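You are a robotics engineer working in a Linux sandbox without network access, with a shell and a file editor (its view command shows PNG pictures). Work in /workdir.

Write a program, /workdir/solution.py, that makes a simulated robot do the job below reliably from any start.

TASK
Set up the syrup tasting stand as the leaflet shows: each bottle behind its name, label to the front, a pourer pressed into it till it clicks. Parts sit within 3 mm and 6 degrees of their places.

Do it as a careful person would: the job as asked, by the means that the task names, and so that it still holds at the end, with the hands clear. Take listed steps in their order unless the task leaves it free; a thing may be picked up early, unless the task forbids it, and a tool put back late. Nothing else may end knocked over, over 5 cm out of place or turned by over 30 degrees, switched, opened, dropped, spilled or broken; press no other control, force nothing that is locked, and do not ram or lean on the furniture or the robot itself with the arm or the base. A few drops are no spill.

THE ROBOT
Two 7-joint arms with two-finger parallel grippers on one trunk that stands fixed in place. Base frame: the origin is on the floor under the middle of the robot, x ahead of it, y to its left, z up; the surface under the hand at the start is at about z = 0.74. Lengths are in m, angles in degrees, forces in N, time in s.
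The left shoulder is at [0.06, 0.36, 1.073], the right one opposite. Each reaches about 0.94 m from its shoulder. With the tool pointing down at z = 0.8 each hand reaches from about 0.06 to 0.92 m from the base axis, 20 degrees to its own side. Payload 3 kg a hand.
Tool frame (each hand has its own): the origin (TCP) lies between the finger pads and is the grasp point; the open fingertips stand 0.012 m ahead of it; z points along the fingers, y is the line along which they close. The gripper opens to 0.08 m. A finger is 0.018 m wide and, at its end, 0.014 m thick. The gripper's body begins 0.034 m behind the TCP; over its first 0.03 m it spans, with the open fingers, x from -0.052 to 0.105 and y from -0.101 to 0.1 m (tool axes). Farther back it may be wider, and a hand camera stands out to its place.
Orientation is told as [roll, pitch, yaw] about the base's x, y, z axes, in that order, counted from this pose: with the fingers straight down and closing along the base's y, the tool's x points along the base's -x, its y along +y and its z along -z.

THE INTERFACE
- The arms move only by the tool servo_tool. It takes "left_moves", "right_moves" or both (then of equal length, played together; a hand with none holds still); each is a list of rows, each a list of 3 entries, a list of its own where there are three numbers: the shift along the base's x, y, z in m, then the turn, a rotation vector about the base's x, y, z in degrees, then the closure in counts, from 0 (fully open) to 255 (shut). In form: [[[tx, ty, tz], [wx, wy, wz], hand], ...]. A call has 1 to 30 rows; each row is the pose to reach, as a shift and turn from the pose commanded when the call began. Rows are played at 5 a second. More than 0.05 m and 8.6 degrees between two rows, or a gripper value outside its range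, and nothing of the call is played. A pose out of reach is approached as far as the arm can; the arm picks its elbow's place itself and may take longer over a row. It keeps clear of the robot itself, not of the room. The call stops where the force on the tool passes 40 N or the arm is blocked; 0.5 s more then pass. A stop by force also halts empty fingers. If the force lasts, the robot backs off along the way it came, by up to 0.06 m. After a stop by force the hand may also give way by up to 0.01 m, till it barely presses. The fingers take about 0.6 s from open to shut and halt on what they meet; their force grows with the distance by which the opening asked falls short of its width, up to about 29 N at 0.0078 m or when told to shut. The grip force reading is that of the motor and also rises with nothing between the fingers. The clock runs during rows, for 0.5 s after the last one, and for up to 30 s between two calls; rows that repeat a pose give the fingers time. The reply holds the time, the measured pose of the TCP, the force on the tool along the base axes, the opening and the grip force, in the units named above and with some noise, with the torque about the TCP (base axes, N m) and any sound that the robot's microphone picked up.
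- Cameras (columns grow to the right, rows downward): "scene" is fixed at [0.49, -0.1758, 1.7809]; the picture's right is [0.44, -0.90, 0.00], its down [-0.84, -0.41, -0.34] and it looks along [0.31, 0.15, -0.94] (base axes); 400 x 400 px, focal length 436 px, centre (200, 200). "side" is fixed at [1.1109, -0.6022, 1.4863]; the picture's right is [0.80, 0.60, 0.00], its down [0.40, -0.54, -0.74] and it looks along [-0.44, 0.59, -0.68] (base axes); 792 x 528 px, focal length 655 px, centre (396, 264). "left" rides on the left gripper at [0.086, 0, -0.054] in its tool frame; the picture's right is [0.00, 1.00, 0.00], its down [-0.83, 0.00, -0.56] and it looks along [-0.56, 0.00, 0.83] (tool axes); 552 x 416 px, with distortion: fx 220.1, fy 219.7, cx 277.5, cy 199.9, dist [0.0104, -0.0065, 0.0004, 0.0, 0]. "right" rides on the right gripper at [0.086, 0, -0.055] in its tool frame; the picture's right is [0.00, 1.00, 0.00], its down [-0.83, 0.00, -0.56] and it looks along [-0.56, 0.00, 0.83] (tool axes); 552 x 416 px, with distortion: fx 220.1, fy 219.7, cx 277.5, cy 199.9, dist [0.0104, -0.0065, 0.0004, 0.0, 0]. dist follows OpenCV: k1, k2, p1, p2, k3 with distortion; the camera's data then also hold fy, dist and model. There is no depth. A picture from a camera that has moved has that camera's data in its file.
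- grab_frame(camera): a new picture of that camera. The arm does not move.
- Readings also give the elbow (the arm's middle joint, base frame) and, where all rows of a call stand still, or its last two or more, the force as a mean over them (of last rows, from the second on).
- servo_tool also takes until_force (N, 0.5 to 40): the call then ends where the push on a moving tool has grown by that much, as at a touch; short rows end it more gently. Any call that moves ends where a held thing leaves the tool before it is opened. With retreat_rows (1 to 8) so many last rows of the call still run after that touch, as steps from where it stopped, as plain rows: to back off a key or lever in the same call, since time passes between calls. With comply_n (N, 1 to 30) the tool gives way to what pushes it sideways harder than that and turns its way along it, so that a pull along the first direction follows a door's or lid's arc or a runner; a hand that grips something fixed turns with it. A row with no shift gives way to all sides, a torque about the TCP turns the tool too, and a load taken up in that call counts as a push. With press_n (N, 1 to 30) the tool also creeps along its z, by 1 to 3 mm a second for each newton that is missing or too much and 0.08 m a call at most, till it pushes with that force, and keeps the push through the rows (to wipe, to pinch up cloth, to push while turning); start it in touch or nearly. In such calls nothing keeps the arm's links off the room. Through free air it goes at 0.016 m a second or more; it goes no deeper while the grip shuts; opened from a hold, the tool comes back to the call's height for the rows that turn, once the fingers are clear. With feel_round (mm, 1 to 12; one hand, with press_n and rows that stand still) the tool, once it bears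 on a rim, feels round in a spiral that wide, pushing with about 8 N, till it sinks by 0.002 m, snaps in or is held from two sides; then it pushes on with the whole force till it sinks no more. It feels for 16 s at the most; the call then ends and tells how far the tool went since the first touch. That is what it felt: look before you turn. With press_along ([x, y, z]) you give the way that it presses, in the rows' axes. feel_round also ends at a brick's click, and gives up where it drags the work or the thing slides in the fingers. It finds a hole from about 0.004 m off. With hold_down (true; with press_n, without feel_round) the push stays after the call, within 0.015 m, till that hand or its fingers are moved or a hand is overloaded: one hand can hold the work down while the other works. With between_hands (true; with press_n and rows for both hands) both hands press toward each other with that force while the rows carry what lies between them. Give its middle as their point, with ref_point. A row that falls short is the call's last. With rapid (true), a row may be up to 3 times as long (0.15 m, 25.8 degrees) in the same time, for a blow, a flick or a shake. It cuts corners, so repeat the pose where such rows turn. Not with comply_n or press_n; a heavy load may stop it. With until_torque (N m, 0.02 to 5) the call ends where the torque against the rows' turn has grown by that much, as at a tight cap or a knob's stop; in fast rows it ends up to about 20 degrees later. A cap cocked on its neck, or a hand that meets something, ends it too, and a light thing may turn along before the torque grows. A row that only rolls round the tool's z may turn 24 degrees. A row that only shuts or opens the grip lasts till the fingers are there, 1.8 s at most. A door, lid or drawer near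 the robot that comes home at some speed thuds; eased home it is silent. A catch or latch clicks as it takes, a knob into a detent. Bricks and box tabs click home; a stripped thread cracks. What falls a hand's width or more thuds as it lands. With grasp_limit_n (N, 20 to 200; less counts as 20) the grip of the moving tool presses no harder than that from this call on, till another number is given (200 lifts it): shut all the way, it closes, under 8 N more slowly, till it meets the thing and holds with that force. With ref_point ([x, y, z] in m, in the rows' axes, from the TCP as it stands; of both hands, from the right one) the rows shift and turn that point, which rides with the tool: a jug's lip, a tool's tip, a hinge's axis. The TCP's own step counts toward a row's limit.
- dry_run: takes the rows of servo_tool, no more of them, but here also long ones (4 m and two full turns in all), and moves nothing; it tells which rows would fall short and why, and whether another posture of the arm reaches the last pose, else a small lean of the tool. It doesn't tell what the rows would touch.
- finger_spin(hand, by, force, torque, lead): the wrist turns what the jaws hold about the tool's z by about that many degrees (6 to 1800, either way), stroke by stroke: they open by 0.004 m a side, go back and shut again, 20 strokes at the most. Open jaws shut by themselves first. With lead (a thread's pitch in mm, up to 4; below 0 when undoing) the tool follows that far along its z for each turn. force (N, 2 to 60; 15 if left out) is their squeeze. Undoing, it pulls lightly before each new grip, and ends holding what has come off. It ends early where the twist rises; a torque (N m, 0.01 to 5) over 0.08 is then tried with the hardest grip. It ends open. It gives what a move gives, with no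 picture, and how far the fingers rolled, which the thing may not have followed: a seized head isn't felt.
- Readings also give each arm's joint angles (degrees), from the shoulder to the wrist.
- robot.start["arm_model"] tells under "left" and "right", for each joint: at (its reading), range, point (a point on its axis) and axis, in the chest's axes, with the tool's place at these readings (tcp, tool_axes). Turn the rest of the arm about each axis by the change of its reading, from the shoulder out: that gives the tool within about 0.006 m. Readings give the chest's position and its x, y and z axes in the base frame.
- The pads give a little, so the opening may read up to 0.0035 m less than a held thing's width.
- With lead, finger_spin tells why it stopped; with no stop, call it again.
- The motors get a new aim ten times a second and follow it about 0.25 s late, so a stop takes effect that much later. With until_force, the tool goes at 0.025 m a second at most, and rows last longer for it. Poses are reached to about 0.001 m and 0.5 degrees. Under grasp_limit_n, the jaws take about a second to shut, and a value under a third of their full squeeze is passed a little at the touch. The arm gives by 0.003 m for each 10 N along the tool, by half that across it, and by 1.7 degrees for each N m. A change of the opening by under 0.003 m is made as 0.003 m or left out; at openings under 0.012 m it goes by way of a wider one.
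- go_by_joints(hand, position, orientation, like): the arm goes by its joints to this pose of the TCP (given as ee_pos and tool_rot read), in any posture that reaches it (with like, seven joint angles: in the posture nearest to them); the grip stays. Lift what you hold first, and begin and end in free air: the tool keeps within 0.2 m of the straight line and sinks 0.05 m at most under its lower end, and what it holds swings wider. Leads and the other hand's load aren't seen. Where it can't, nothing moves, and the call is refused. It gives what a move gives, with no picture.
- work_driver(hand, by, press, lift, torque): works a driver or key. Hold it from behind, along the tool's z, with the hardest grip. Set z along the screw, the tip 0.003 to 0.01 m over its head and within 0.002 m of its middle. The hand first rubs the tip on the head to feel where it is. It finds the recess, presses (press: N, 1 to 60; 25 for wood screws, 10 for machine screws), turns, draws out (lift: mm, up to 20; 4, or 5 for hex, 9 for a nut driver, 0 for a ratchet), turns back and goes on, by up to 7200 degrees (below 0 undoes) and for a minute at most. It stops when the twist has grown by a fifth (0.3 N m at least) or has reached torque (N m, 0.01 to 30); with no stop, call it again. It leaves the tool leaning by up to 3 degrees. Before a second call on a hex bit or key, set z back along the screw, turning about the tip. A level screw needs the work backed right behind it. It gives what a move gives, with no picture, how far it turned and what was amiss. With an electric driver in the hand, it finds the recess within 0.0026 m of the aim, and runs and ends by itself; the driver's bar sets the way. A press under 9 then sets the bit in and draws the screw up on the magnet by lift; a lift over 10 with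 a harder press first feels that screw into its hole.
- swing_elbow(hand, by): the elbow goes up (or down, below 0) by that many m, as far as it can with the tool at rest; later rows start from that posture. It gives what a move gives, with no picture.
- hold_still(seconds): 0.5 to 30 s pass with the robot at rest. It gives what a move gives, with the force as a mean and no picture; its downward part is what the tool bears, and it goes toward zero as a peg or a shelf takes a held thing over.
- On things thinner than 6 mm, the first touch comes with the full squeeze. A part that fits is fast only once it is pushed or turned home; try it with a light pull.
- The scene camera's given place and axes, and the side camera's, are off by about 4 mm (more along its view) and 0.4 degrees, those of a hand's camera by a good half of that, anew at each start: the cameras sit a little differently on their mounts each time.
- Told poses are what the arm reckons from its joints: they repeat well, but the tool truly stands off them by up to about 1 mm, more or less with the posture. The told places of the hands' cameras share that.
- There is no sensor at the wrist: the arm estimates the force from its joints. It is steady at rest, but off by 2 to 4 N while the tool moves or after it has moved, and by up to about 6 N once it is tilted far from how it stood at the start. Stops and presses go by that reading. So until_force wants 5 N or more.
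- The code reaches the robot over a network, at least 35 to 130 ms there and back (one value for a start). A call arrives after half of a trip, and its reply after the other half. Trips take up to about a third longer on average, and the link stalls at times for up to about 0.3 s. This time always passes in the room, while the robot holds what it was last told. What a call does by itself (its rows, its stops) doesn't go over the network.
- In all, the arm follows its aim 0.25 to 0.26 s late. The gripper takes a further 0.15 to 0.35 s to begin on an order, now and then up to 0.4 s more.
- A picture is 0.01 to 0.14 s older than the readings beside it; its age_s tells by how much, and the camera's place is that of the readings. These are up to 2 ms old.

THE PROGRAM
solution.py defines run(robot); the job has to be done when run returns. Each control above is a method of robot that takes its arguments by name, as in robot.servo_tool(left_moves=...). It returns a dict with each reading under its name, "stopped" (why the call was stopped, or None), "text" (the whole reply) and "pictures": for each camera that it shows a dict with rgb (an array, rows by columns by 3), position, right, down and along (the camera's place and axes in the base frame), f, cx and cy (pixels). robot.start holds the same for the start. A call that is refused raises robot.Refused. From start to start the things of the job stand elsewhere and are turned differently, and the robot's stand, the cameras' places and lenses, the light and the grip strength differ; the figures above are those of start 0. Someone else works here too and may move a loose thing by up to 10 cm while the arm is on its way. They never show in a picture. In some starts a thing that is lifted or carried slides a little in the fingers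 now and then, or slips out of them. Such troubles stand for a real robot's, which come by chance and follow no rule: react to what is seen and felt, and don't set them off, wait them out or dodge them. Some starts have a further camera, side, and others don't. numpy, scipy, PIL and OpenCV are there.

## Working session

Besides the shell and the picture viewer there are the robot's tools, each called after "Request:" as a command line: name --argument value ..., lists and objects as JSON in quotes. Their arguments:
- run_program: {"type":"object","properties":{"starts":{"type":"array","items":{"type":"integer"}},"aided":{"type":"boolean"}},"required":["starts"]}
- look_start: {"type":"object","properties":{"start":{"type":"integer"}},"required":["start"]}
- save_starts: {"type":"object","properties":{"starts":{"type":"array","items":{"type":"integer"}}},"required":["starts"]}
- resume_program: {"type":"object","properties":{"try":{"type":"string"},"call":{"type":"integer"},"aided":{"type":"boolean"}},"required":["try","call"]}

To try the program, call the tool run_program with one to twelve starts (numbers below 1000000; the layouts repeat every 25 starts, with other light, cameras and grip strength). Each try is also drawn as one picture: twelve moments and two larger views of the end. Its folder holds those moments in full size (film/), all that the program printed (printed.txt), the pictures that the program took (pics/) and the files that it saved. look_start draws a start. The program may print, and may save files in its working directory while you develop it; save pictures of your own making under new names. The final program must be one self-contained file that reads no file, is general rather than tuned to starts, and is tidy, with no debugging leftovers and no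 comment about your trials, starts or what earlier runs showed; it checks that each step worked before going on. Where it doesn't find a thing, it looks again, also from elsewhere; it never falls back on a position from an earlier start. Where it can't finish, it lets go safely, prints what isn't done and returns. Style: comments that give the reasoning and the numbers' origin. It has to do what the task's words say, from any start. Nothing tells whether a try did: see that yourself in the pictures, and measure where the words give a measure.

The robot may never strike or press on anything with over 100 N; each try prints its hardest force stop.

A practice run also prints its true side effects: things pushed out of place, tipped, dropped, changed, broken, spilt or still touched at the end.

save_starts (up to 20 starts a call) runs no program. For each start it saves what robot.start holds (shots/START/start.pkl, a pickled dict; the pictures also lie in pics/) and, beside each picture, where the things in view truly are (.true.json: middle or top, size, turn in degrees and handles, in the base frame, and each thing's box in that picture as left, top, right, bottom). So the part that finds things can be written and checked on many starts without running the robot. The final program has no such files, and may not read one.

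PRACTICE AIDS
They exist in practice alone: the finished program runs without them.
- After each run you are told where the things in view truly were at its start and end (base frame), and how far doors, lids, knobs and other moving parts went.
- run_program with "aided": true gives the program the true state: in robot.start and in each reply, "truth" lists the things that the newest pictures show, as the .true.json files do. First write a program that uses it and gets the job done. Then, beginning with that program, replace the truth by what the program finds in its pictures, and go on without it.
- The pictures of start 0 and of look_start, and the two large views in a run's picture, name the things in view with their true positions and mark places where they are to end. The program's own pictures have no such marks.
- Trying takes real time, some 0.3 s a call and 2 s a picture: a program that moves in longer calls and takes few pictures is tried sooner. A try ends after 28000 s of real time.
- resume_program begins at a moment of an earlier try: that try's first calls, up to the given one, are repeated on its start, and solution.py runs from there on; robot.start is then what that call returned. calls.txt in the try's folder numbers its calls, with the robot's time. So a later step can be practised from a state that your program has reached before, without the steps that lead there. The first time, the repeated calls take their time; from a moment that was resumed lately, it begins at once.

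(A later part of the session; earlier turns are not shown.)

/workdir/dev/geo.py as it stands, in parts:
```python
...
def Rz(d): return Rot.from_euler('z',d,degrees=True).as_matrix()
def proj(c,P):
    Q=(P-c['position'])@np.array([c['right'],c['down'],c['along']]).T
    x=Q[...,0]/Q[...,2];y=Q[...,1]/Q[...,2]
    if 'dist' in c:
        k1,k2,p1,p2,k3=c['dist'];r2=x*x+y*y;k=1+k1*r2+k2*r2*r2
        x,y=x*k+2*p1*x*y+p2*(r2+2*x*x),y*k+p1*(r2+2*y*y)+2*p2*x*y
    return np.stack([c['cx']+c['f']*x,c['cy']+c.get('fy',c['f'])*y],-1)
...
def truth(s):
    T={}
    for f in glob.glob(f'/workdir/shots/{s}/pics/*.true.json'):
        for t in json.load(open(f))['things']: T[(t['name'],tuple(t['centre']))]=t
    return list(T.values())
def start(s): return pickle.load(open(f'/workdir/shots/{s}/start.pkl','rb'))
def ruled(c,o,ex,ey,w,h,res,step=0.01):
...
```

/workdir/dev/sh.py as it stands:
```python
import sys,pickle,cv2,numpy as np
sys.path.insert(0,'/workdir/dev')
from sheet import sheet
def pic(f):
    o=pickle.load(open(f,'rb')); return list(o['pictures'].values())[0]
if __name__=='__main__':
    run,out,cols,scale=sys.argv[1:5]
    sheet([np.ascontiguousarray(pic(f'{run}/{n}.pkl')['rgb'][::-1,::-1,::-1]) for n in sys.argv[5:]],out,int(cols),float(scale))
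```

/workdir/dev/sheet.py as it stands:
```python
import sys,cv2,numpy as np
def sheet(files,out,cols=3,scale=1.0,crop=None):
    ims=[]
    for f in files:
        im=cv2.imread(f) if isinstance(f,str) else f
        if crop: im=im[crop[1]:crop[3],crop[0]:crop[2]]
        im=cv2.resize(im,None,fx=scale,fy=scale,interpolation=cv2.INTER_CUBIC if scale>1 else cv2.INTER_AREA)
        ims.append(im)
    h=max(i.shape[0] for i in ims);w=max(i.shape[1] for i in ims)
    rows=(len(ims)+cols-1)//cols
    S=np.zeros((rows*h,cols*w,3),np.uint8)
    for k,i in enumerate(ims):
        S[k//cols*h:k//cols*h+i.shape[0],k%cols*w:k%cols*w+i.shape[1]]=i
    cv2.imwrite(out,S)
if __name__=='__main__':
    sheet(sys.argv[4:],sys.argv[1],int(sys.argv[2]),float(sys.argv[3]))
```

View /workdir/v/a.png

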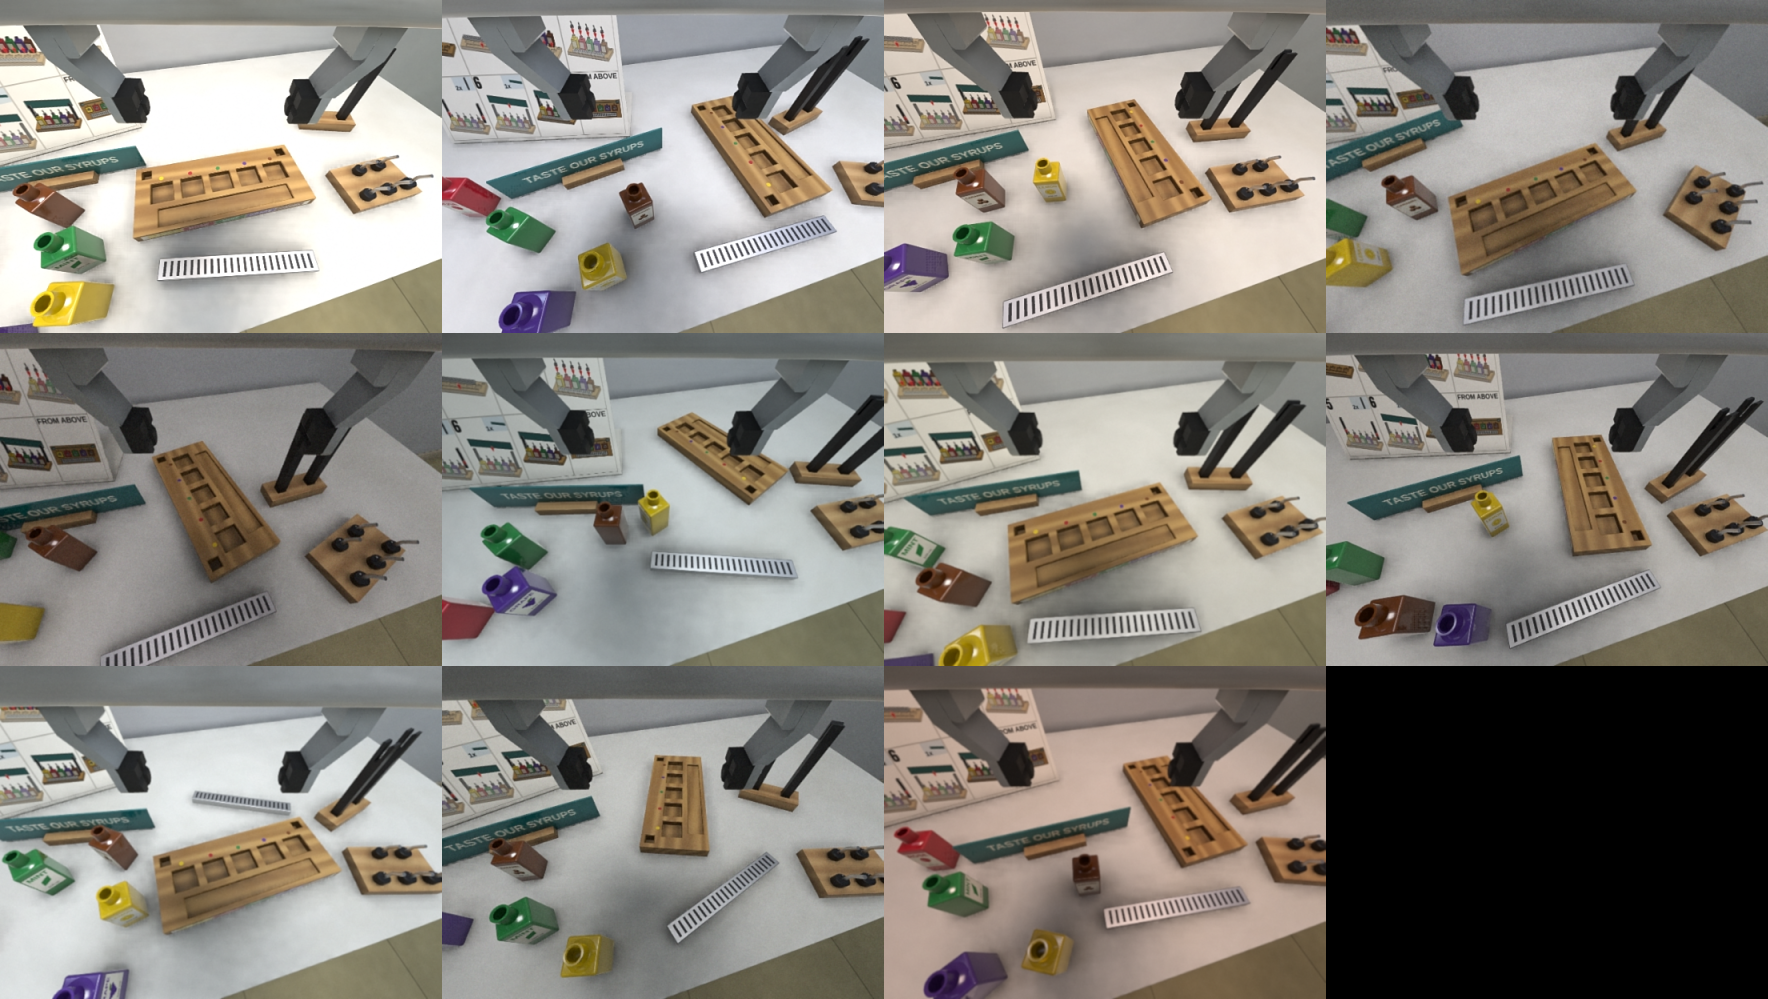

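```bash
cd /workdir; python3 - <<'E'
import pickle,numpy as np
o=pickle.load(open('runs/009_start0/l3.pkl','rb'))
print(o.keys()); p=o['pictures']['left']; print({k:(v if k!='rgb' else v.shape) for k,v in p.items()})
for t in o.get('truth',[]): print(t)
print({k:v for k,v in o['reading'].items() if k!='text'})
import sys;sys.path.insert(0,'dev')
from geo import *
for s in range(25):
    T=truth(s)
    print(s,[(t['name'][:7],t['centre'],t['yaw'],t['size']) for t in T if 'leaf' in t['name'] ], [t['yaw'] for t in T if 'syrup' in t['name']])
E
```

```text
dict_keys(['stopped', 'text', 'taken', 'truth', 'pictures', 'reading'])
{'position': array([0.5775, 0.053 , 1.0542]), 'right': array([0.2617, 0.9651, 0.    ]), 'down': array([ 0.7998, -0.217 ,  0.5596]), 'along': array([ 0.5401, -0.1464, -0.8288]), 'f': 220.1, 'cx': 277.5, 'cy': 199.9, 'fy': 219.7, 'dist': array([ 0.0104, -0.0065,  0.0004,  0.    ,  0.    ]), 'model': 'radial', 'age_s': 0.045, 'rgb': (416, 552, 3)}
{'name': 'tasting stand base', 'centre': [0.83, -0.134, 0.753], 'size': [0.32, 0.136, 0.026], 'yaw': 10.0, 'tilt': 0, 'foot_top_z': [0.74, 0.766]}
{'name': 'lemon taster bottle', 'centre': [0.673, 0.089, 0.789], 'size': [0.04, 0.04, 0.098], 'yaw': -100.0, 'tilt': 0, 'foot_top_z': [0.74, 0.838]}
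{'name': 'rose taster bottle', 'centre': [0.787, 0.375, 0.789], 'size': [0.04, 0.04, 0.098], 'yaw': -123.0, 'tilt': 0, 'foot_top_z': [0.74, 0.838]}
{'name': 'mint taster bottle', 'centre': [0.745, 0.287, 0.789], 'size': [0.04, 0.04, 0.098], 'yaw': -113.0, 'tilt': 0, 'foot_top_z': [0.74, 0.838]}
{'name': 'grape taster bottle', 'centre': [0.616, 0.159, 0.789], 'size': [0.04, 0.04, 0.098], 'yaw': -56.0, 'tilt': 0, 'foot_top_z': [0.74, 0.838]}
{'name': 'caramel taster bottle', 'centre': [0.746, 0.162, 0.789], 'size': [0.04, 0.04, 0.098], 'yaw': -106.0, 'tilt': 0, 'foot_top_z': [0.74, 0.838]}
{'name': 'sign post', 'centre': [0.84, -0.294, 0.833], 'size': [0.018, 0.018, 0.175], 'yaw': -101.0, 'tilt': 0, 'foot_top_z': [0.746, 0.921]}
{'name': 'sign post', 'centre': [0.826, -0.363, 0.833], 'size': [0.018, 0.018, 0.175], 'yaw': -101.0, 'tilt': 0, 'foot_top_z': [0.746, 0.921]}
{'name': 'drip grid', 'centre': [0.581, -0.063, 0.748], 'size': [0.24, 0.03, 0.016], 'yaw': 75.0, 'tilt': 0, 'foot_top_z': [0.74, 0.756]}
{'name': 'tasting sign', 'centre': [0.816, 0.165, 0.775], 'size': [0.316, 0.004, 0.06], 'yaw': -84.0, 'tilt': 0, 'foot_top_z': [0.745, 0.805]}
{'name': 'syrup pourer', 'centre': [0.653, -0.28, 0.779], 'size': [0.022, 0.023, 0.061], 'yaw': -127.0, 'tilt': 0, 'foot_top_z': [0.748, 0.809]}
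{'name': 'syrup pourer', 'centre': [0.626, -0.316, 0.779], 'size': [0.022, 0.023, 0.061], 'yaw': -127.0, 'tilt': 0, 'foot_top_z': [0.748, 0.809]}
{'name': 'syrup pourer', 'centre': [0.6, -0.352, 0.779], 'size': [0.022, 0.023, 0.061], 'yaw': -127.0, 'tilt': 0, 'foot_top_z': [0.748, 0.809]}
{'name': 'syrup pourer', 'centre': [0.68, -0.328, 0.779], 'size': [0.022, 0.023, 0.061], 'yaw': -127.0, 'tilt': 0, 'foot_top_z': [0.748, 0.809]}
{'name': 'syrup pourer', 'centre': [0.653, -0.364, 0.779], 'size': [0.022, 0.023, 0.061], 'yaw': -127.0, 'tilt': 0, 'foot_top_z': [0.748, 0.809]}
{'name': 'sign rest', 'centre': [0.816, 0.165, 0.75], 'size': [0.12, 0.044, 0.02], 'yaw': -84.0, 'tilt': 0, 'foot_top_z': [0.74, 0.76]}
{'stopped': None, 'clock': 15.3, 'left_ee_pos': [0.6602, 0.0303, 0.9997], 'left_tool_rot': [0.1, 0.1, -15.2], 'left_force': [0.5, -1.4, 0.1], 'left_ft_torque': [0.08, 0.09, 0.09], 'left_grip_width': 0.0799, 'left_grasp_force': 0.0, 'left_joint angles': [21.9, 27.9, 8.3, 90.4, -4.4, 62.2, 16.2], 'left_elbow': [0.259, 0.267, 1.3138], 'right_ee_pos': [0.45, -0.4997, 1.0496], 'right_tool_rot': [0.0, 0.0, -0.1], 'right_force': [-0.9, -0.6, -1.5], 'right_ft_torque': [0.03, 0.01, 0.07], 'right_grip_width': 0.0799, 'right_grasp_force': 0.0, 'right_joint angles': [-10.0, -22.1, -9.3, 144.8, -4.1, 57.1, -16.3], 'right_elbow': [0.0149, -0.3659, 1.396], "left joints allow a turn about the tool's z of": [240.0, -110.0], 'chest position': [0.0, 0.0001, 1.0728], 'chest axes': [[1.0, 0.0, 0.0], [0.0, 1.0, 0.0], [0.0, 0.0, 1.0]]}
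0 [] [-127.0, -127.0, -127.0, -127.0, -127.0]
1 [] [-89.0, -89.0, -89.0, -89.0, -89.0]
2 [] [-112.0, -112.0, -112.0, -112.0, -112.0]
3 [] [-95.0, -95.0, -95.0, -95.0, -95.0]
4 [] [-58.0, -58.0, -58.0, -58.0, -58.0]
5 [] [-108.0, -108.0, -108.0, -108.0, -108.0]
6 [] [-71.0, -71.0, -71.0, -71.0, -71.0]
7 [] [-99.0, -99.0, -99.0, -99.0, -99.0]
8 [] [-93.0, -93.0, -93.0, -93.0, -93.0]
9 [] [-87.0, -87.0, -87.0, -87.0, -87.0]
10 [] [-104.0, -104.0, -104.0, -104.0, -104.0]
11 [] [-88.0, -88.0, -88.0, -88.0, -88.0]
12 [] [-104.0, -104.0, -104.0, -104.0, -104.0]
13 [] [-103.0, -103.0, -103.0, -103.0, -103.0]
14 [] [-77.0, -77.0, -77.0, -77.0, -77.0]
15 [] [-104.0, -104.0, -104.0, -104.0, -104.0]
16 [] [-110.0, -110.0, -110.0, -110.0, -110.0]
17 [] [-95.0, -95.0, -95.0, -95.0, -95.0]
18 [] [-110.0, -110.0, -110.0, -110.0, -110.0]
19 [] [-100.0, -100.0, -100.0, -100.0, -100.0]
20 [] [-67.0, -67.0, -67.0, -67.0, -67.0]
21 [] [-92.0, -92.0, -92.0, -92.0, -92.0]
22 [] [-102.0, -102.0, -102.0, -102.0, -102.0]
23 [] [-66.0, -66.0, -66.0, -66.0, -66.0]
24 [] [-91.0, -91.0, -91.0, -91.0, -91.0]
```

```bash
cd /workdir; ls runs/008_start5 runs/007_start5 runs/006_start0 runs/005_start1| tr '\n' ' '; python3 dev/sh.py runs/008_start5 v/a.png 3 1.1 m0 m2 m3 l1 l3 p00 p10 p30 s1
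```

```text
runs/005_start1: b0.pkl b1.pkl b2.pkl b3.pkl b4.pkl calls.txt film film.png g0.pkl g1.pkl n0.pkl n1.pkl p0.pkl p1.pkl p2.pkl p3.pkl pics printed.txt s0.pkl s1.pkl s2.pkl solution.py t0.pkl t1.pkl t2.pkl  runs/006_start0: c0.pkl c1.pkl calls.txt f0.pkl f40.pkl film film.png h0.pkl h1.pkl h2.pkl h3.pkl pics printed.txt q0.pkl q1.pkl q2.pkl q3.pkl q4.pkl solution.py  runs/007_start5: calls.txt film film.png m0.pkl m1.pkl m2.pkl m3.pkl m4.pkl m5.pkl m6.pkl n0.pkl n1.pkl n2.pkl n3.pkl n4.pkl n5.pkl n6.pkl n7.pkl p0.pkl p1.pkl p2.pkl p3.pkl p4.pkl p5.pkl pics printed.txt s0.pkl s1.pkl s2.pkl s3.pkl s4.pkl s5.pkl solution.py  runs/008_start5: calls.txt film film.png g0.pkl g1.pkl g2.pkl l0.pkl l1.pkl l2.pkl l3.pkl l4.pkl l5.pkl m0.pkl m2.pkl m3.pkl m4.pkl m5.pkl m6.pkl p00.pkl p01.pkl p10.pkl p11.pkl p20.pkl p21.pkl p30.pkl p31.pkl p40.pkl p41.pkl p50.pkl p51.pkl pics printed.txt s0.pkl s1.pkl s2.pkl s3.pkl s4.pkl s5.pkl s6.pkl s7.pkl solution.py 
```

View /workdir/v/a.png

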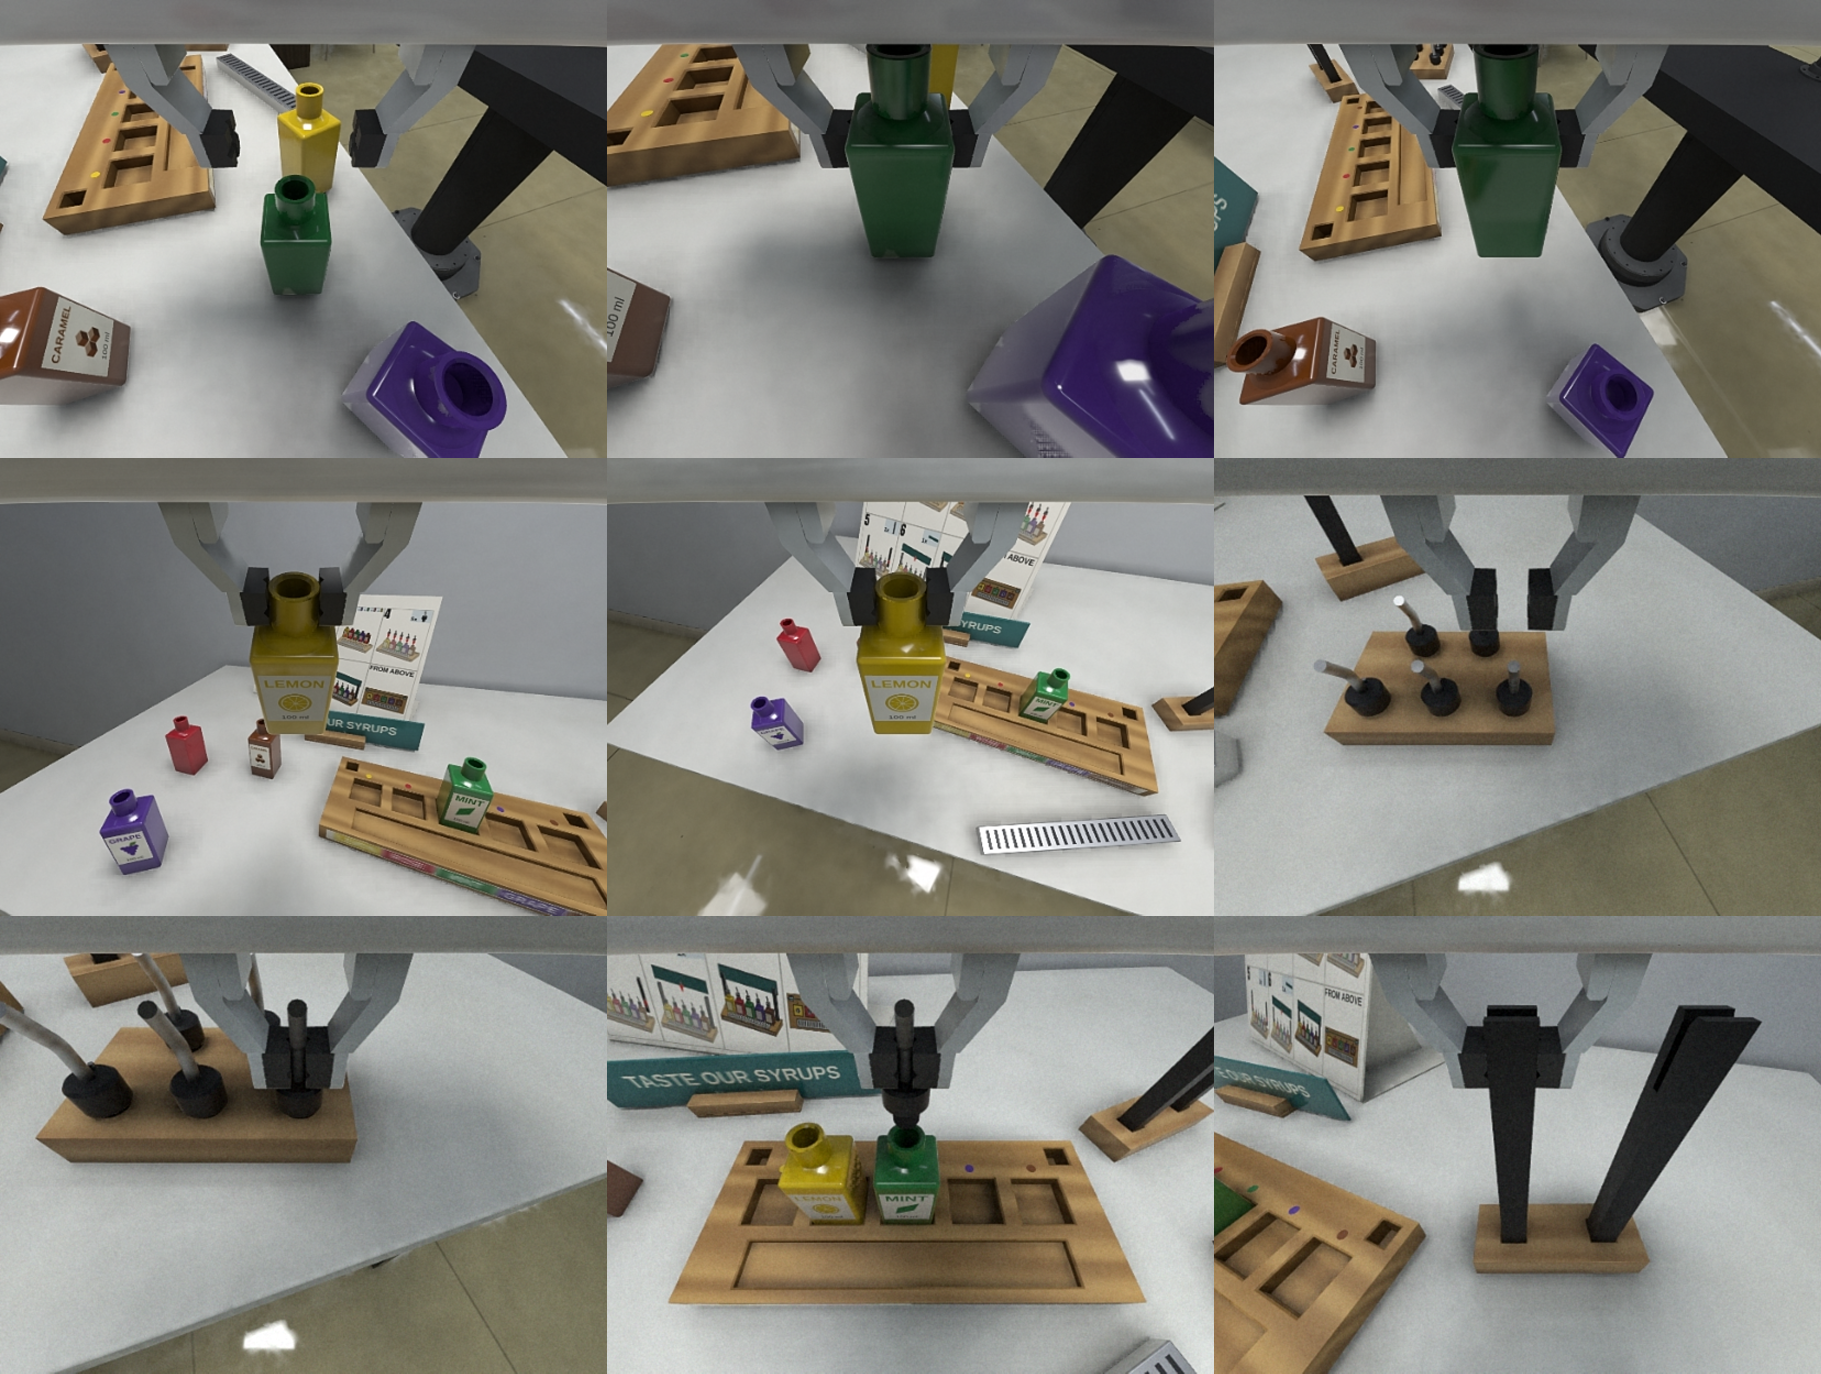

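```bash
mkdir -p /workdir/src; cd /workdir; cat > dev/colstat.py <<'E'
import sys;sys.path.insert(0,'dev')
import pickle,numpy as np,cv2,glob
from geo import *
import matplotlib; matplotlib.use('Agg'); import matplotlib.pyplot as plt
S={}
rng=np.random.default_rng(0)
def white(c):
    g=np.stack(np.meshgrid(np.arange(.57,.95,.01),np.arange(-.55,.55,.01),[.74]),-1).reshape(-1,3)
    d=(g-c['position'])@c['along'];uv=proj(c,g[d>.05]).round().astype(int)
    h,w=c['rgb'].shape[:2];ok=(uv[:,0]>=0)&(uv[:,0]<w)&(uv[:,1]>=0)&(uv[:,1]<(h-60 if 'dist' in c else h))
    px=c['rgb'][uv[ok,1],uv[ok,0]].astype(float);b=px.min(1)
    return np.median(px[b>=np.median(b)],0)
for run in sorted(glob.glob('runs/009_start*')):
    W=[]
    for n in 'l0 l1 l2 l3 l4 r0 r1 r2 r3 r4 scene'.split():
        o=pickle.load(open(f'{run}/{n}.pkl','rb'));c=list(o['pictures'].values())[0]
        w=white(c);W.append(w.round().astype(int).tolist())
        im=cv2.GaussianBlur(c['rgb'].astype(np.float32),(0,0),.8)/w.astype(np.float32)
        hsv=cv2.cvtColor(im,cv2.COLOR_RGB2HSV)
        for t in o['truth']:
            k=t['name'].split()[0] if 'bottle' in t['name'] else t['name'].split()[-1]
            sz=np.array(t['size']);L=rng.uniform(-.5,.5,(12,3))*sz*.6
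            if k=='base':L[:,2]=.013;L[:,:2]*=1.5
            if k=='pourer':L=L*[.5,.5,0]+[0,0,-.007]
            if k=='rest':continue
            if 'bottle' in t['name']: L[:,2]=rng.uniform(.02,.035,12)
            P=np.array(t['centre'])+L@Rz(t['yaw']).T
            if ((P-c['position'])@c['along']).min()<.05: continue
            uv=proj(c,P).round().astype(int);h,ww=im.shape[:2]
            ok=(uv[:,0]>=0)&(uv[:,0]<ww)&(uv[:,1]>=0)&(uv[:,1]<(255 if 'dist' in c else h))
            S.setdefault(k,[]).append(hsv[uv[ok,1],uv[ok,0]])
        S.setdefault('any',[]).append(hsv.reshape(-1,3)[rng.integers(0,hsv.size//3,60)])
    print(run[4:],W[0],W[2],W[3],W[5],W[7],W[8],W[10])
f,a=plt.subplots(2,1,figsize=(16,12))
col=dict(any='0.8',lemon='gold',rose='r',mint='g',grape='purple',caramel='saddlebrown',base='orange',sign='c',post='k',pourer='b',grid='m')
for k in col:
    X=np.concatenate(S[k]);H=(X[:,0]+40)%360-40
    a[0].plot(H,X[:,1],'.',ms=2,c=col[k]);a[1].plot(np.where(X[:,1]>.3,H,-80-X[:,1]*200),X[:,2],'.',ms=2,c=col[k])
for x in a:x.grid();x.set_xticks(range(-140,320,20))
plt.tight_layout();plt.savefig('v/a.png')
E
python3 dev/colstat.py
```

```text
Traceback (most recent call last):
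  File "/workdir/dev/colstat.py", line 4, in <module>
    import matplotlib; matplotlib.use('Agg'); import matplotlib.pyplot as plt
    ^^^^^^^^^^^^^^^^^
ModuleNotFoundError: No module named 'matplotlib'
```

View /workdir/v/a.png

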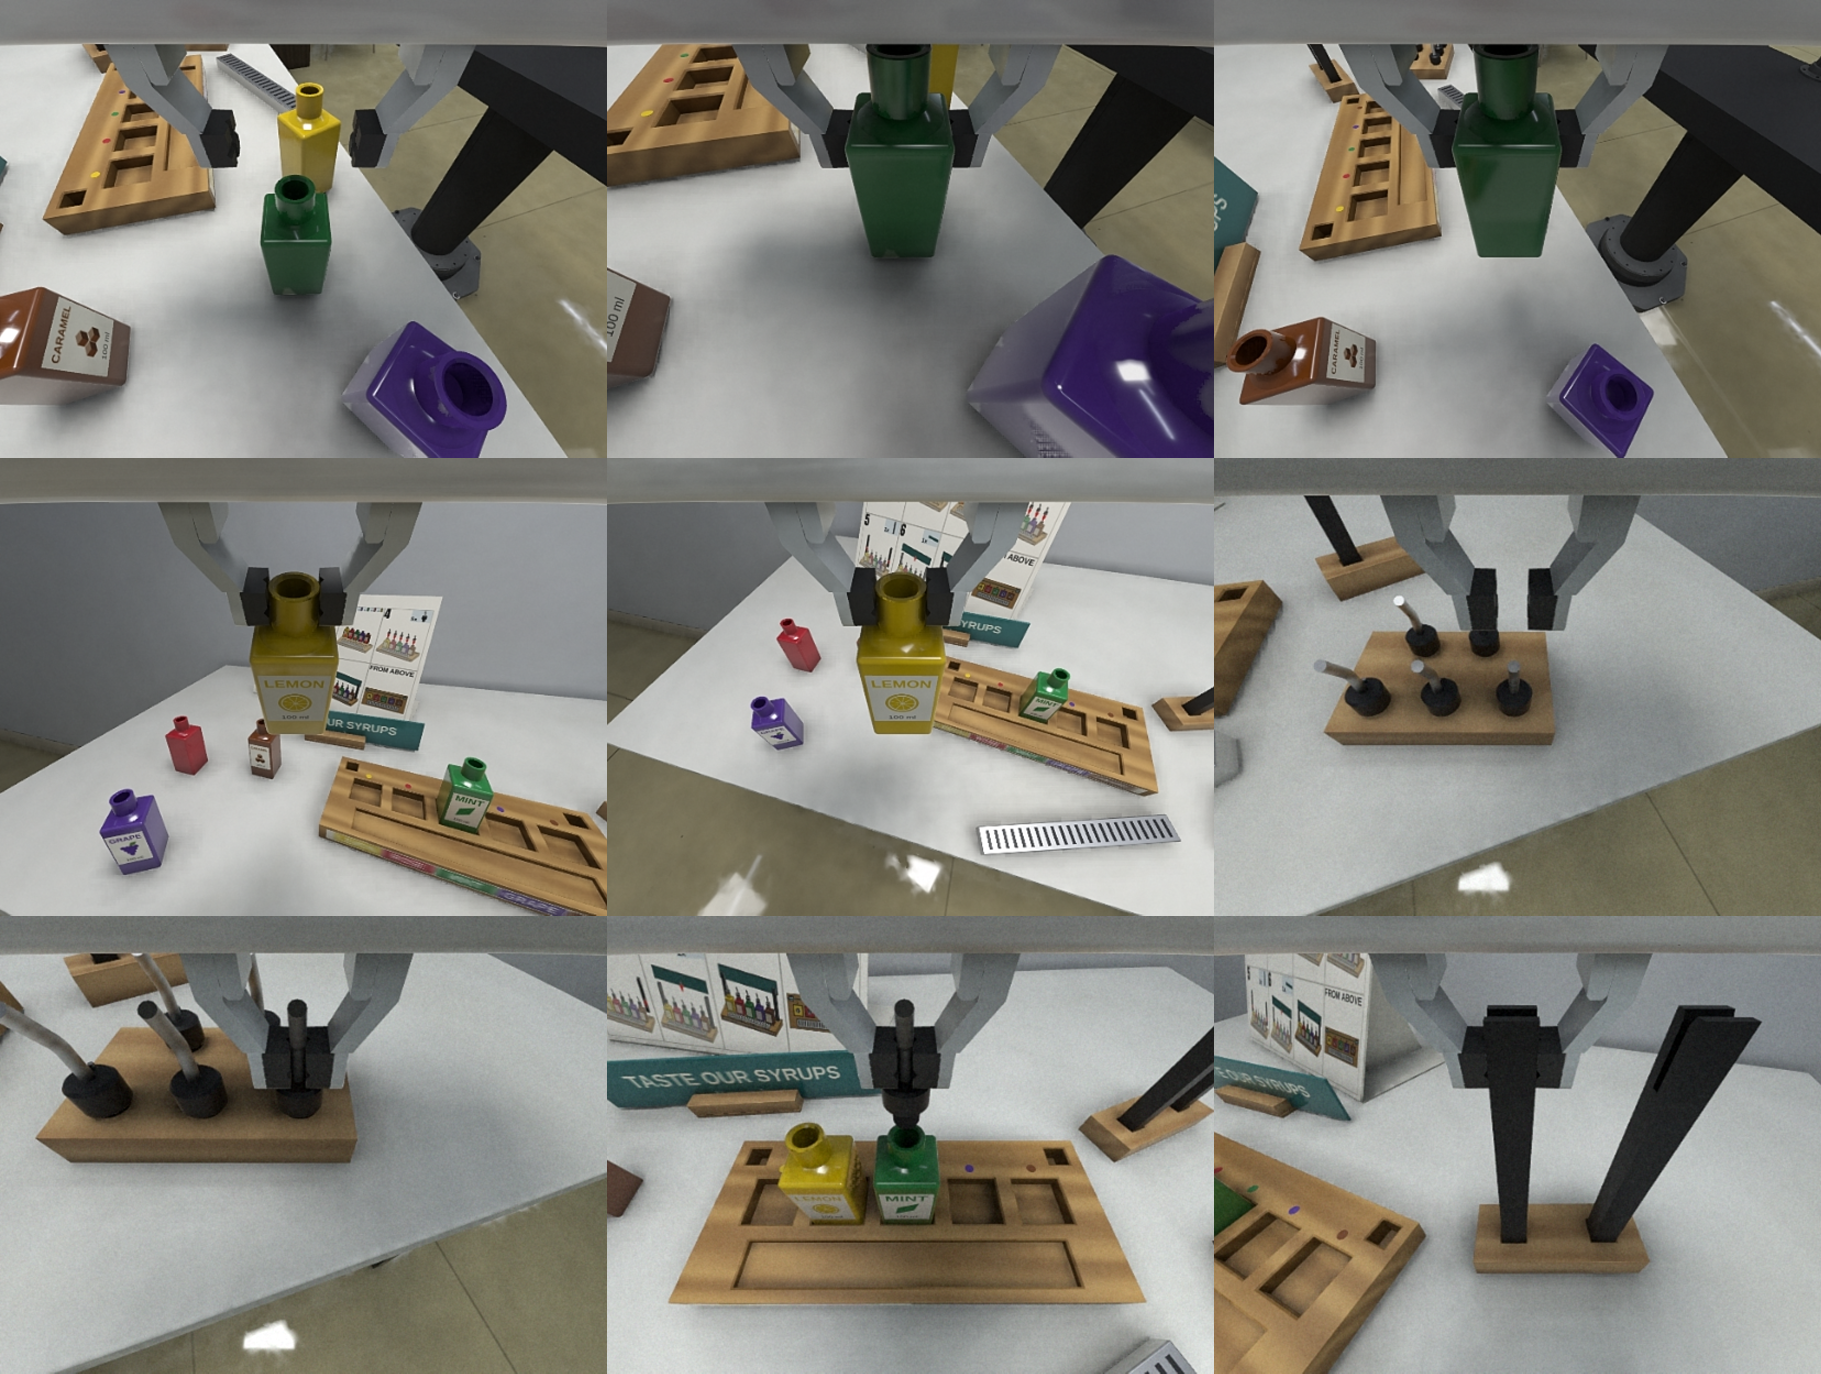

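```bash
cd /workdir; python3 - <<'E'
s=open('dev/colstat.py').read()
s=s.replace("import matplotlib; matplotlib.use('Agg'); import matplotlib.pyplot as plt\n","")
s=s[:s.index("f,a=plt")]+'''
col=dict(any=(200,200,200),lemon=(0,200,220),rose=(0,0,255),mint=(0,160,0),grape=(160,0,160),caramel=(20,50,120),base=(0,140,255),sign=(200,200,0),post=(0,0,0),pourer=(255,0,0),grid=(255,0,255))
im=np.full((900,1400,3),255,np.uint8)
for h in range(-140,320,20):
    x=(h+140)*3;cv2.line(im,(x,0),(x,900),(230,230,230));cv2.putText(im,str(h),(x,445),0,.4,(0,0,0))
for k in range(11):
    for y in(420-40*k,890-35*k):cv2.line(im,(0,y),(1400,y),(230,230,230));cv2.putText(im,str(k/10),(1370,y),0,.4,(0,0,0))
for k in col:
    X=np.concatenate(S[k]);H=(X[:,0]+40)%360-40
    for (h,s,v),hh in zip(X,H):
        cv2.circle(im,(int((hh+140)*3),int(420-400*s)),1,col[k],-1)
        cv2.circle(im,(int(((hh if s>.3 else -70-s*200)+140)*3),int(890-350*v)),1,col[k],-1)
cv2.imwrite('v/a.png',im)
'''
open('dev/colstat.py','w').write(s)
E
python3 dev/colstat.py
```

```text
/009_start0 [191, 184, 178] [201, 195, 188] [219, 212, 203] [213, 206, 199] [217, 210, 203] [213, 206, 200] [224, 220, 214]
/009_start1 [237, 232, 225] [235, 230, 222] [255, 255, 250] [192, 189, 184] [199, 196, 191] [196, 193, 188] [177, 176, 172]
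/009_start11 [174, 171, 168] [167, 165, 162] [174, 171, 167] [170, 174, 174] [178, 182, 183] [156, 159, 160] [172, 180, 181]
/009_start12 [188, 191, 191] [194, 198, 198] [214, 218, 217] [200, 201, 198] [184, 186, 183] [179, 180, 177] [171, 174, 173]
/009_start13 [177, 177, 174] [169, 170, 168] [172, 174, 170] [171, 164, 158] [183, 175, 169] [177, 169, 163] [148, 148, 143]
/009_start16 [179, 157, 146] [180, 159, 147] [188, 166, 153] [175, 176, 171] [157, 159, 154] [175, 176, 172] [189, 182, 173]
/009_start2 [213, 213, 219] [229, 230, 236] [218, 219, 224] [194, 190, 193] [192, 187, 190] [189, 185, 188] [161, 174, 180]
/009_start3 [231, 219, 208] [222, 211, 202] [221, 210, 200] [206, 198, 194] [214, 206, 202] [215, 207, 205] [188, 181, 177]
/009_start4 [169, 167, 166] [167, 165, 163] [181, 180, 177] [161, 167, 168] [175, 182, 183] [164, 169, 170] [171, 171, 170]
/009_start6 [177, 173, 171] [153, 149, 147] [149, 147, 144] [176, 182, 184] [160, 165, 167] [163, 167, 169] [146, 148, 150]
/009_start8 [165, 172, 172] [173, 180, 180] [181, 188, 189] [213, 218, 218] [204, 209, 209] [180, 183, 184] [171, 172, 171]
/009_start9 [175, 173, 164] [171, 169, 160] [205, 202, 191] [188, 185, 175] [207, 205, 195] [186, 183, 175] [168, 169, 155]
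```

View /workdir/v/a.png

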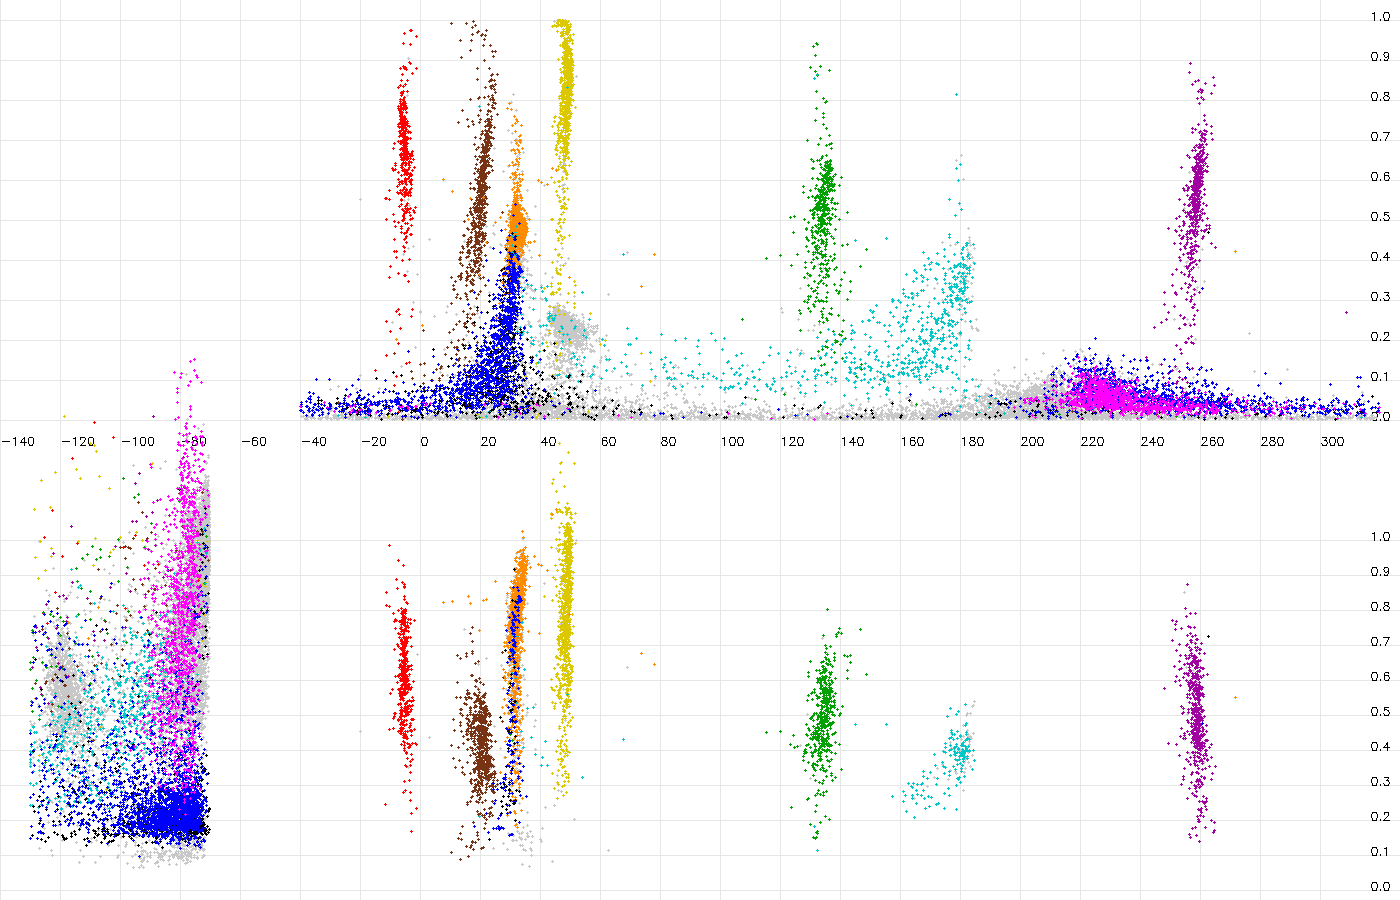

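```bash
cd /workdir; python3 - <<'E'
import sys;sys.path.insert(0,'dev')
import pickle,numpy as np,cv2,glob
from geo import *
from sheet import sheet
from sh import pic
# arrangement of pourers and posts in their blocks
for s in range(25):
    T=truth(s);b=[t for t in T if t['name']=='pourer block']
    if not b: continue
    b=b[0];L=sorted([tuple(((np.array(t['centre'])-b['centre'])@Rz(b['yaw']))[:2].round(3)*1000) for t in T if 'syrup' in t['name']])
    if s<3 or s>22: print(s,np.round(L).tolist(),b['size'])
names={}
for f in glob.glob('runs/00[5-9]*/*.pkl'):
    for t in pickle.load(open(f,'rb')).get('truth',[]): names[t['name']]=t['size']
print(names)
ims=[]
o=pickle.load(open('runs/009_start11/l3.pkl','rb'));c=o['pictures']['left'];t=[t for t in o['truth'] if 'grid' in t['name']][0]
R=Rz(t['yaw']);ims.append(ruled(c,np.array(t['centre'])+[0,0,.008],R[:,0],R[:,1],.28,.06,.0002))
o=pickle.load(open('runs/008_start5/g1.pkl','rb'));c=list(o['pictures'].values())[0];t=[t for t in o['truth'] if 'grid' in t['name']][0]
R=Rz(t['yaw']);ims.append(ruled(c,np.array(t['centre'])+[0,0,.008],R[:,0],R[:,1],.28,.06,.0002))
c=start(0)['pictures']['scene'];c=pic('runs/009_start0/scene.pkl')
R=Rz(-86);a=np.radians(26);up=R@np.array([0,np.sin(a),np.cos(a)])
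A=ruled(c,[1.035,.281,.873],R[:,0],up,.46,.34,.00066,.02)
c=pic('runs/009_start0/l0.pkl');B=ruled(c,[1.035,.281,.873],R[:,0],up,.46,.34,.00066,.02)
ims.append(np.hstack([A,B]))
w=max(i.shape[1] for i in ims)
cv2.imwrite('v/a.png',np.vstack([np.pad(i,((0,0),(0,w-i.shape[1]),(0,0))) for i in ims]))
E
```

```text
0 [[-44.0, -26.0], [-22.0, 25.0], [1.0, -26.0], [23.0, 25.0], [45.0, -25.0]] [0.14, 0.09, 0.02]
1 [[-45.0, -25.0], [-22.0, 25.0], [-0.0, -25.0], [23.0, 25.0], [45.0, -26.0]] [0.14, 0.09, 0.02]
2 [[-45.0, -26.0], [-22.0, 25.0], [1.0, -26.0], [23.0, 25.0], [46.0, -25.0]] [0.14, 0.09, 0.02]
23 [[-44.0, -26.0], [-22.0, 24.0], [1.0, -25.0], [23.0, 25.0], [46.0, -25.0]] [0.14, 0.09, 0.02]
24 [[-45.0, -25.0], [-21.0, 25.0], [0.0, -25.0], [24.0, 25.0], [45.0, -24.0]] [0.14, 0.09, 0.02]
{'tasting stand base': [0.32, 0.136, 0.026], 'lemon taster bottle': [0.04, 0.04, 0.098], 'rose taster bottle': [0.04, 0.04, 0.098], 'mint taster bottle': [0.04, 0.04, 0.098], 'grape taster bottle': [0.04, 0.04, 0.098], 'caramel taster bottle': [0.04, 0.04, 0.098], 'sign post': [0.018, 0.018, 0.175], 'drip grid': [0.24, 0.03, 0.016], 'tasting sign': [0.316, 0.004, 0.06], 'syrup pourer': [0.022, 0.023, 0.061], 'pourer block': [0.14, 0.09, 0.02], 'sign rest': [0.12, 0.044, 0.02], 'post block': [0.13, 0.05, 0.024]}
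```

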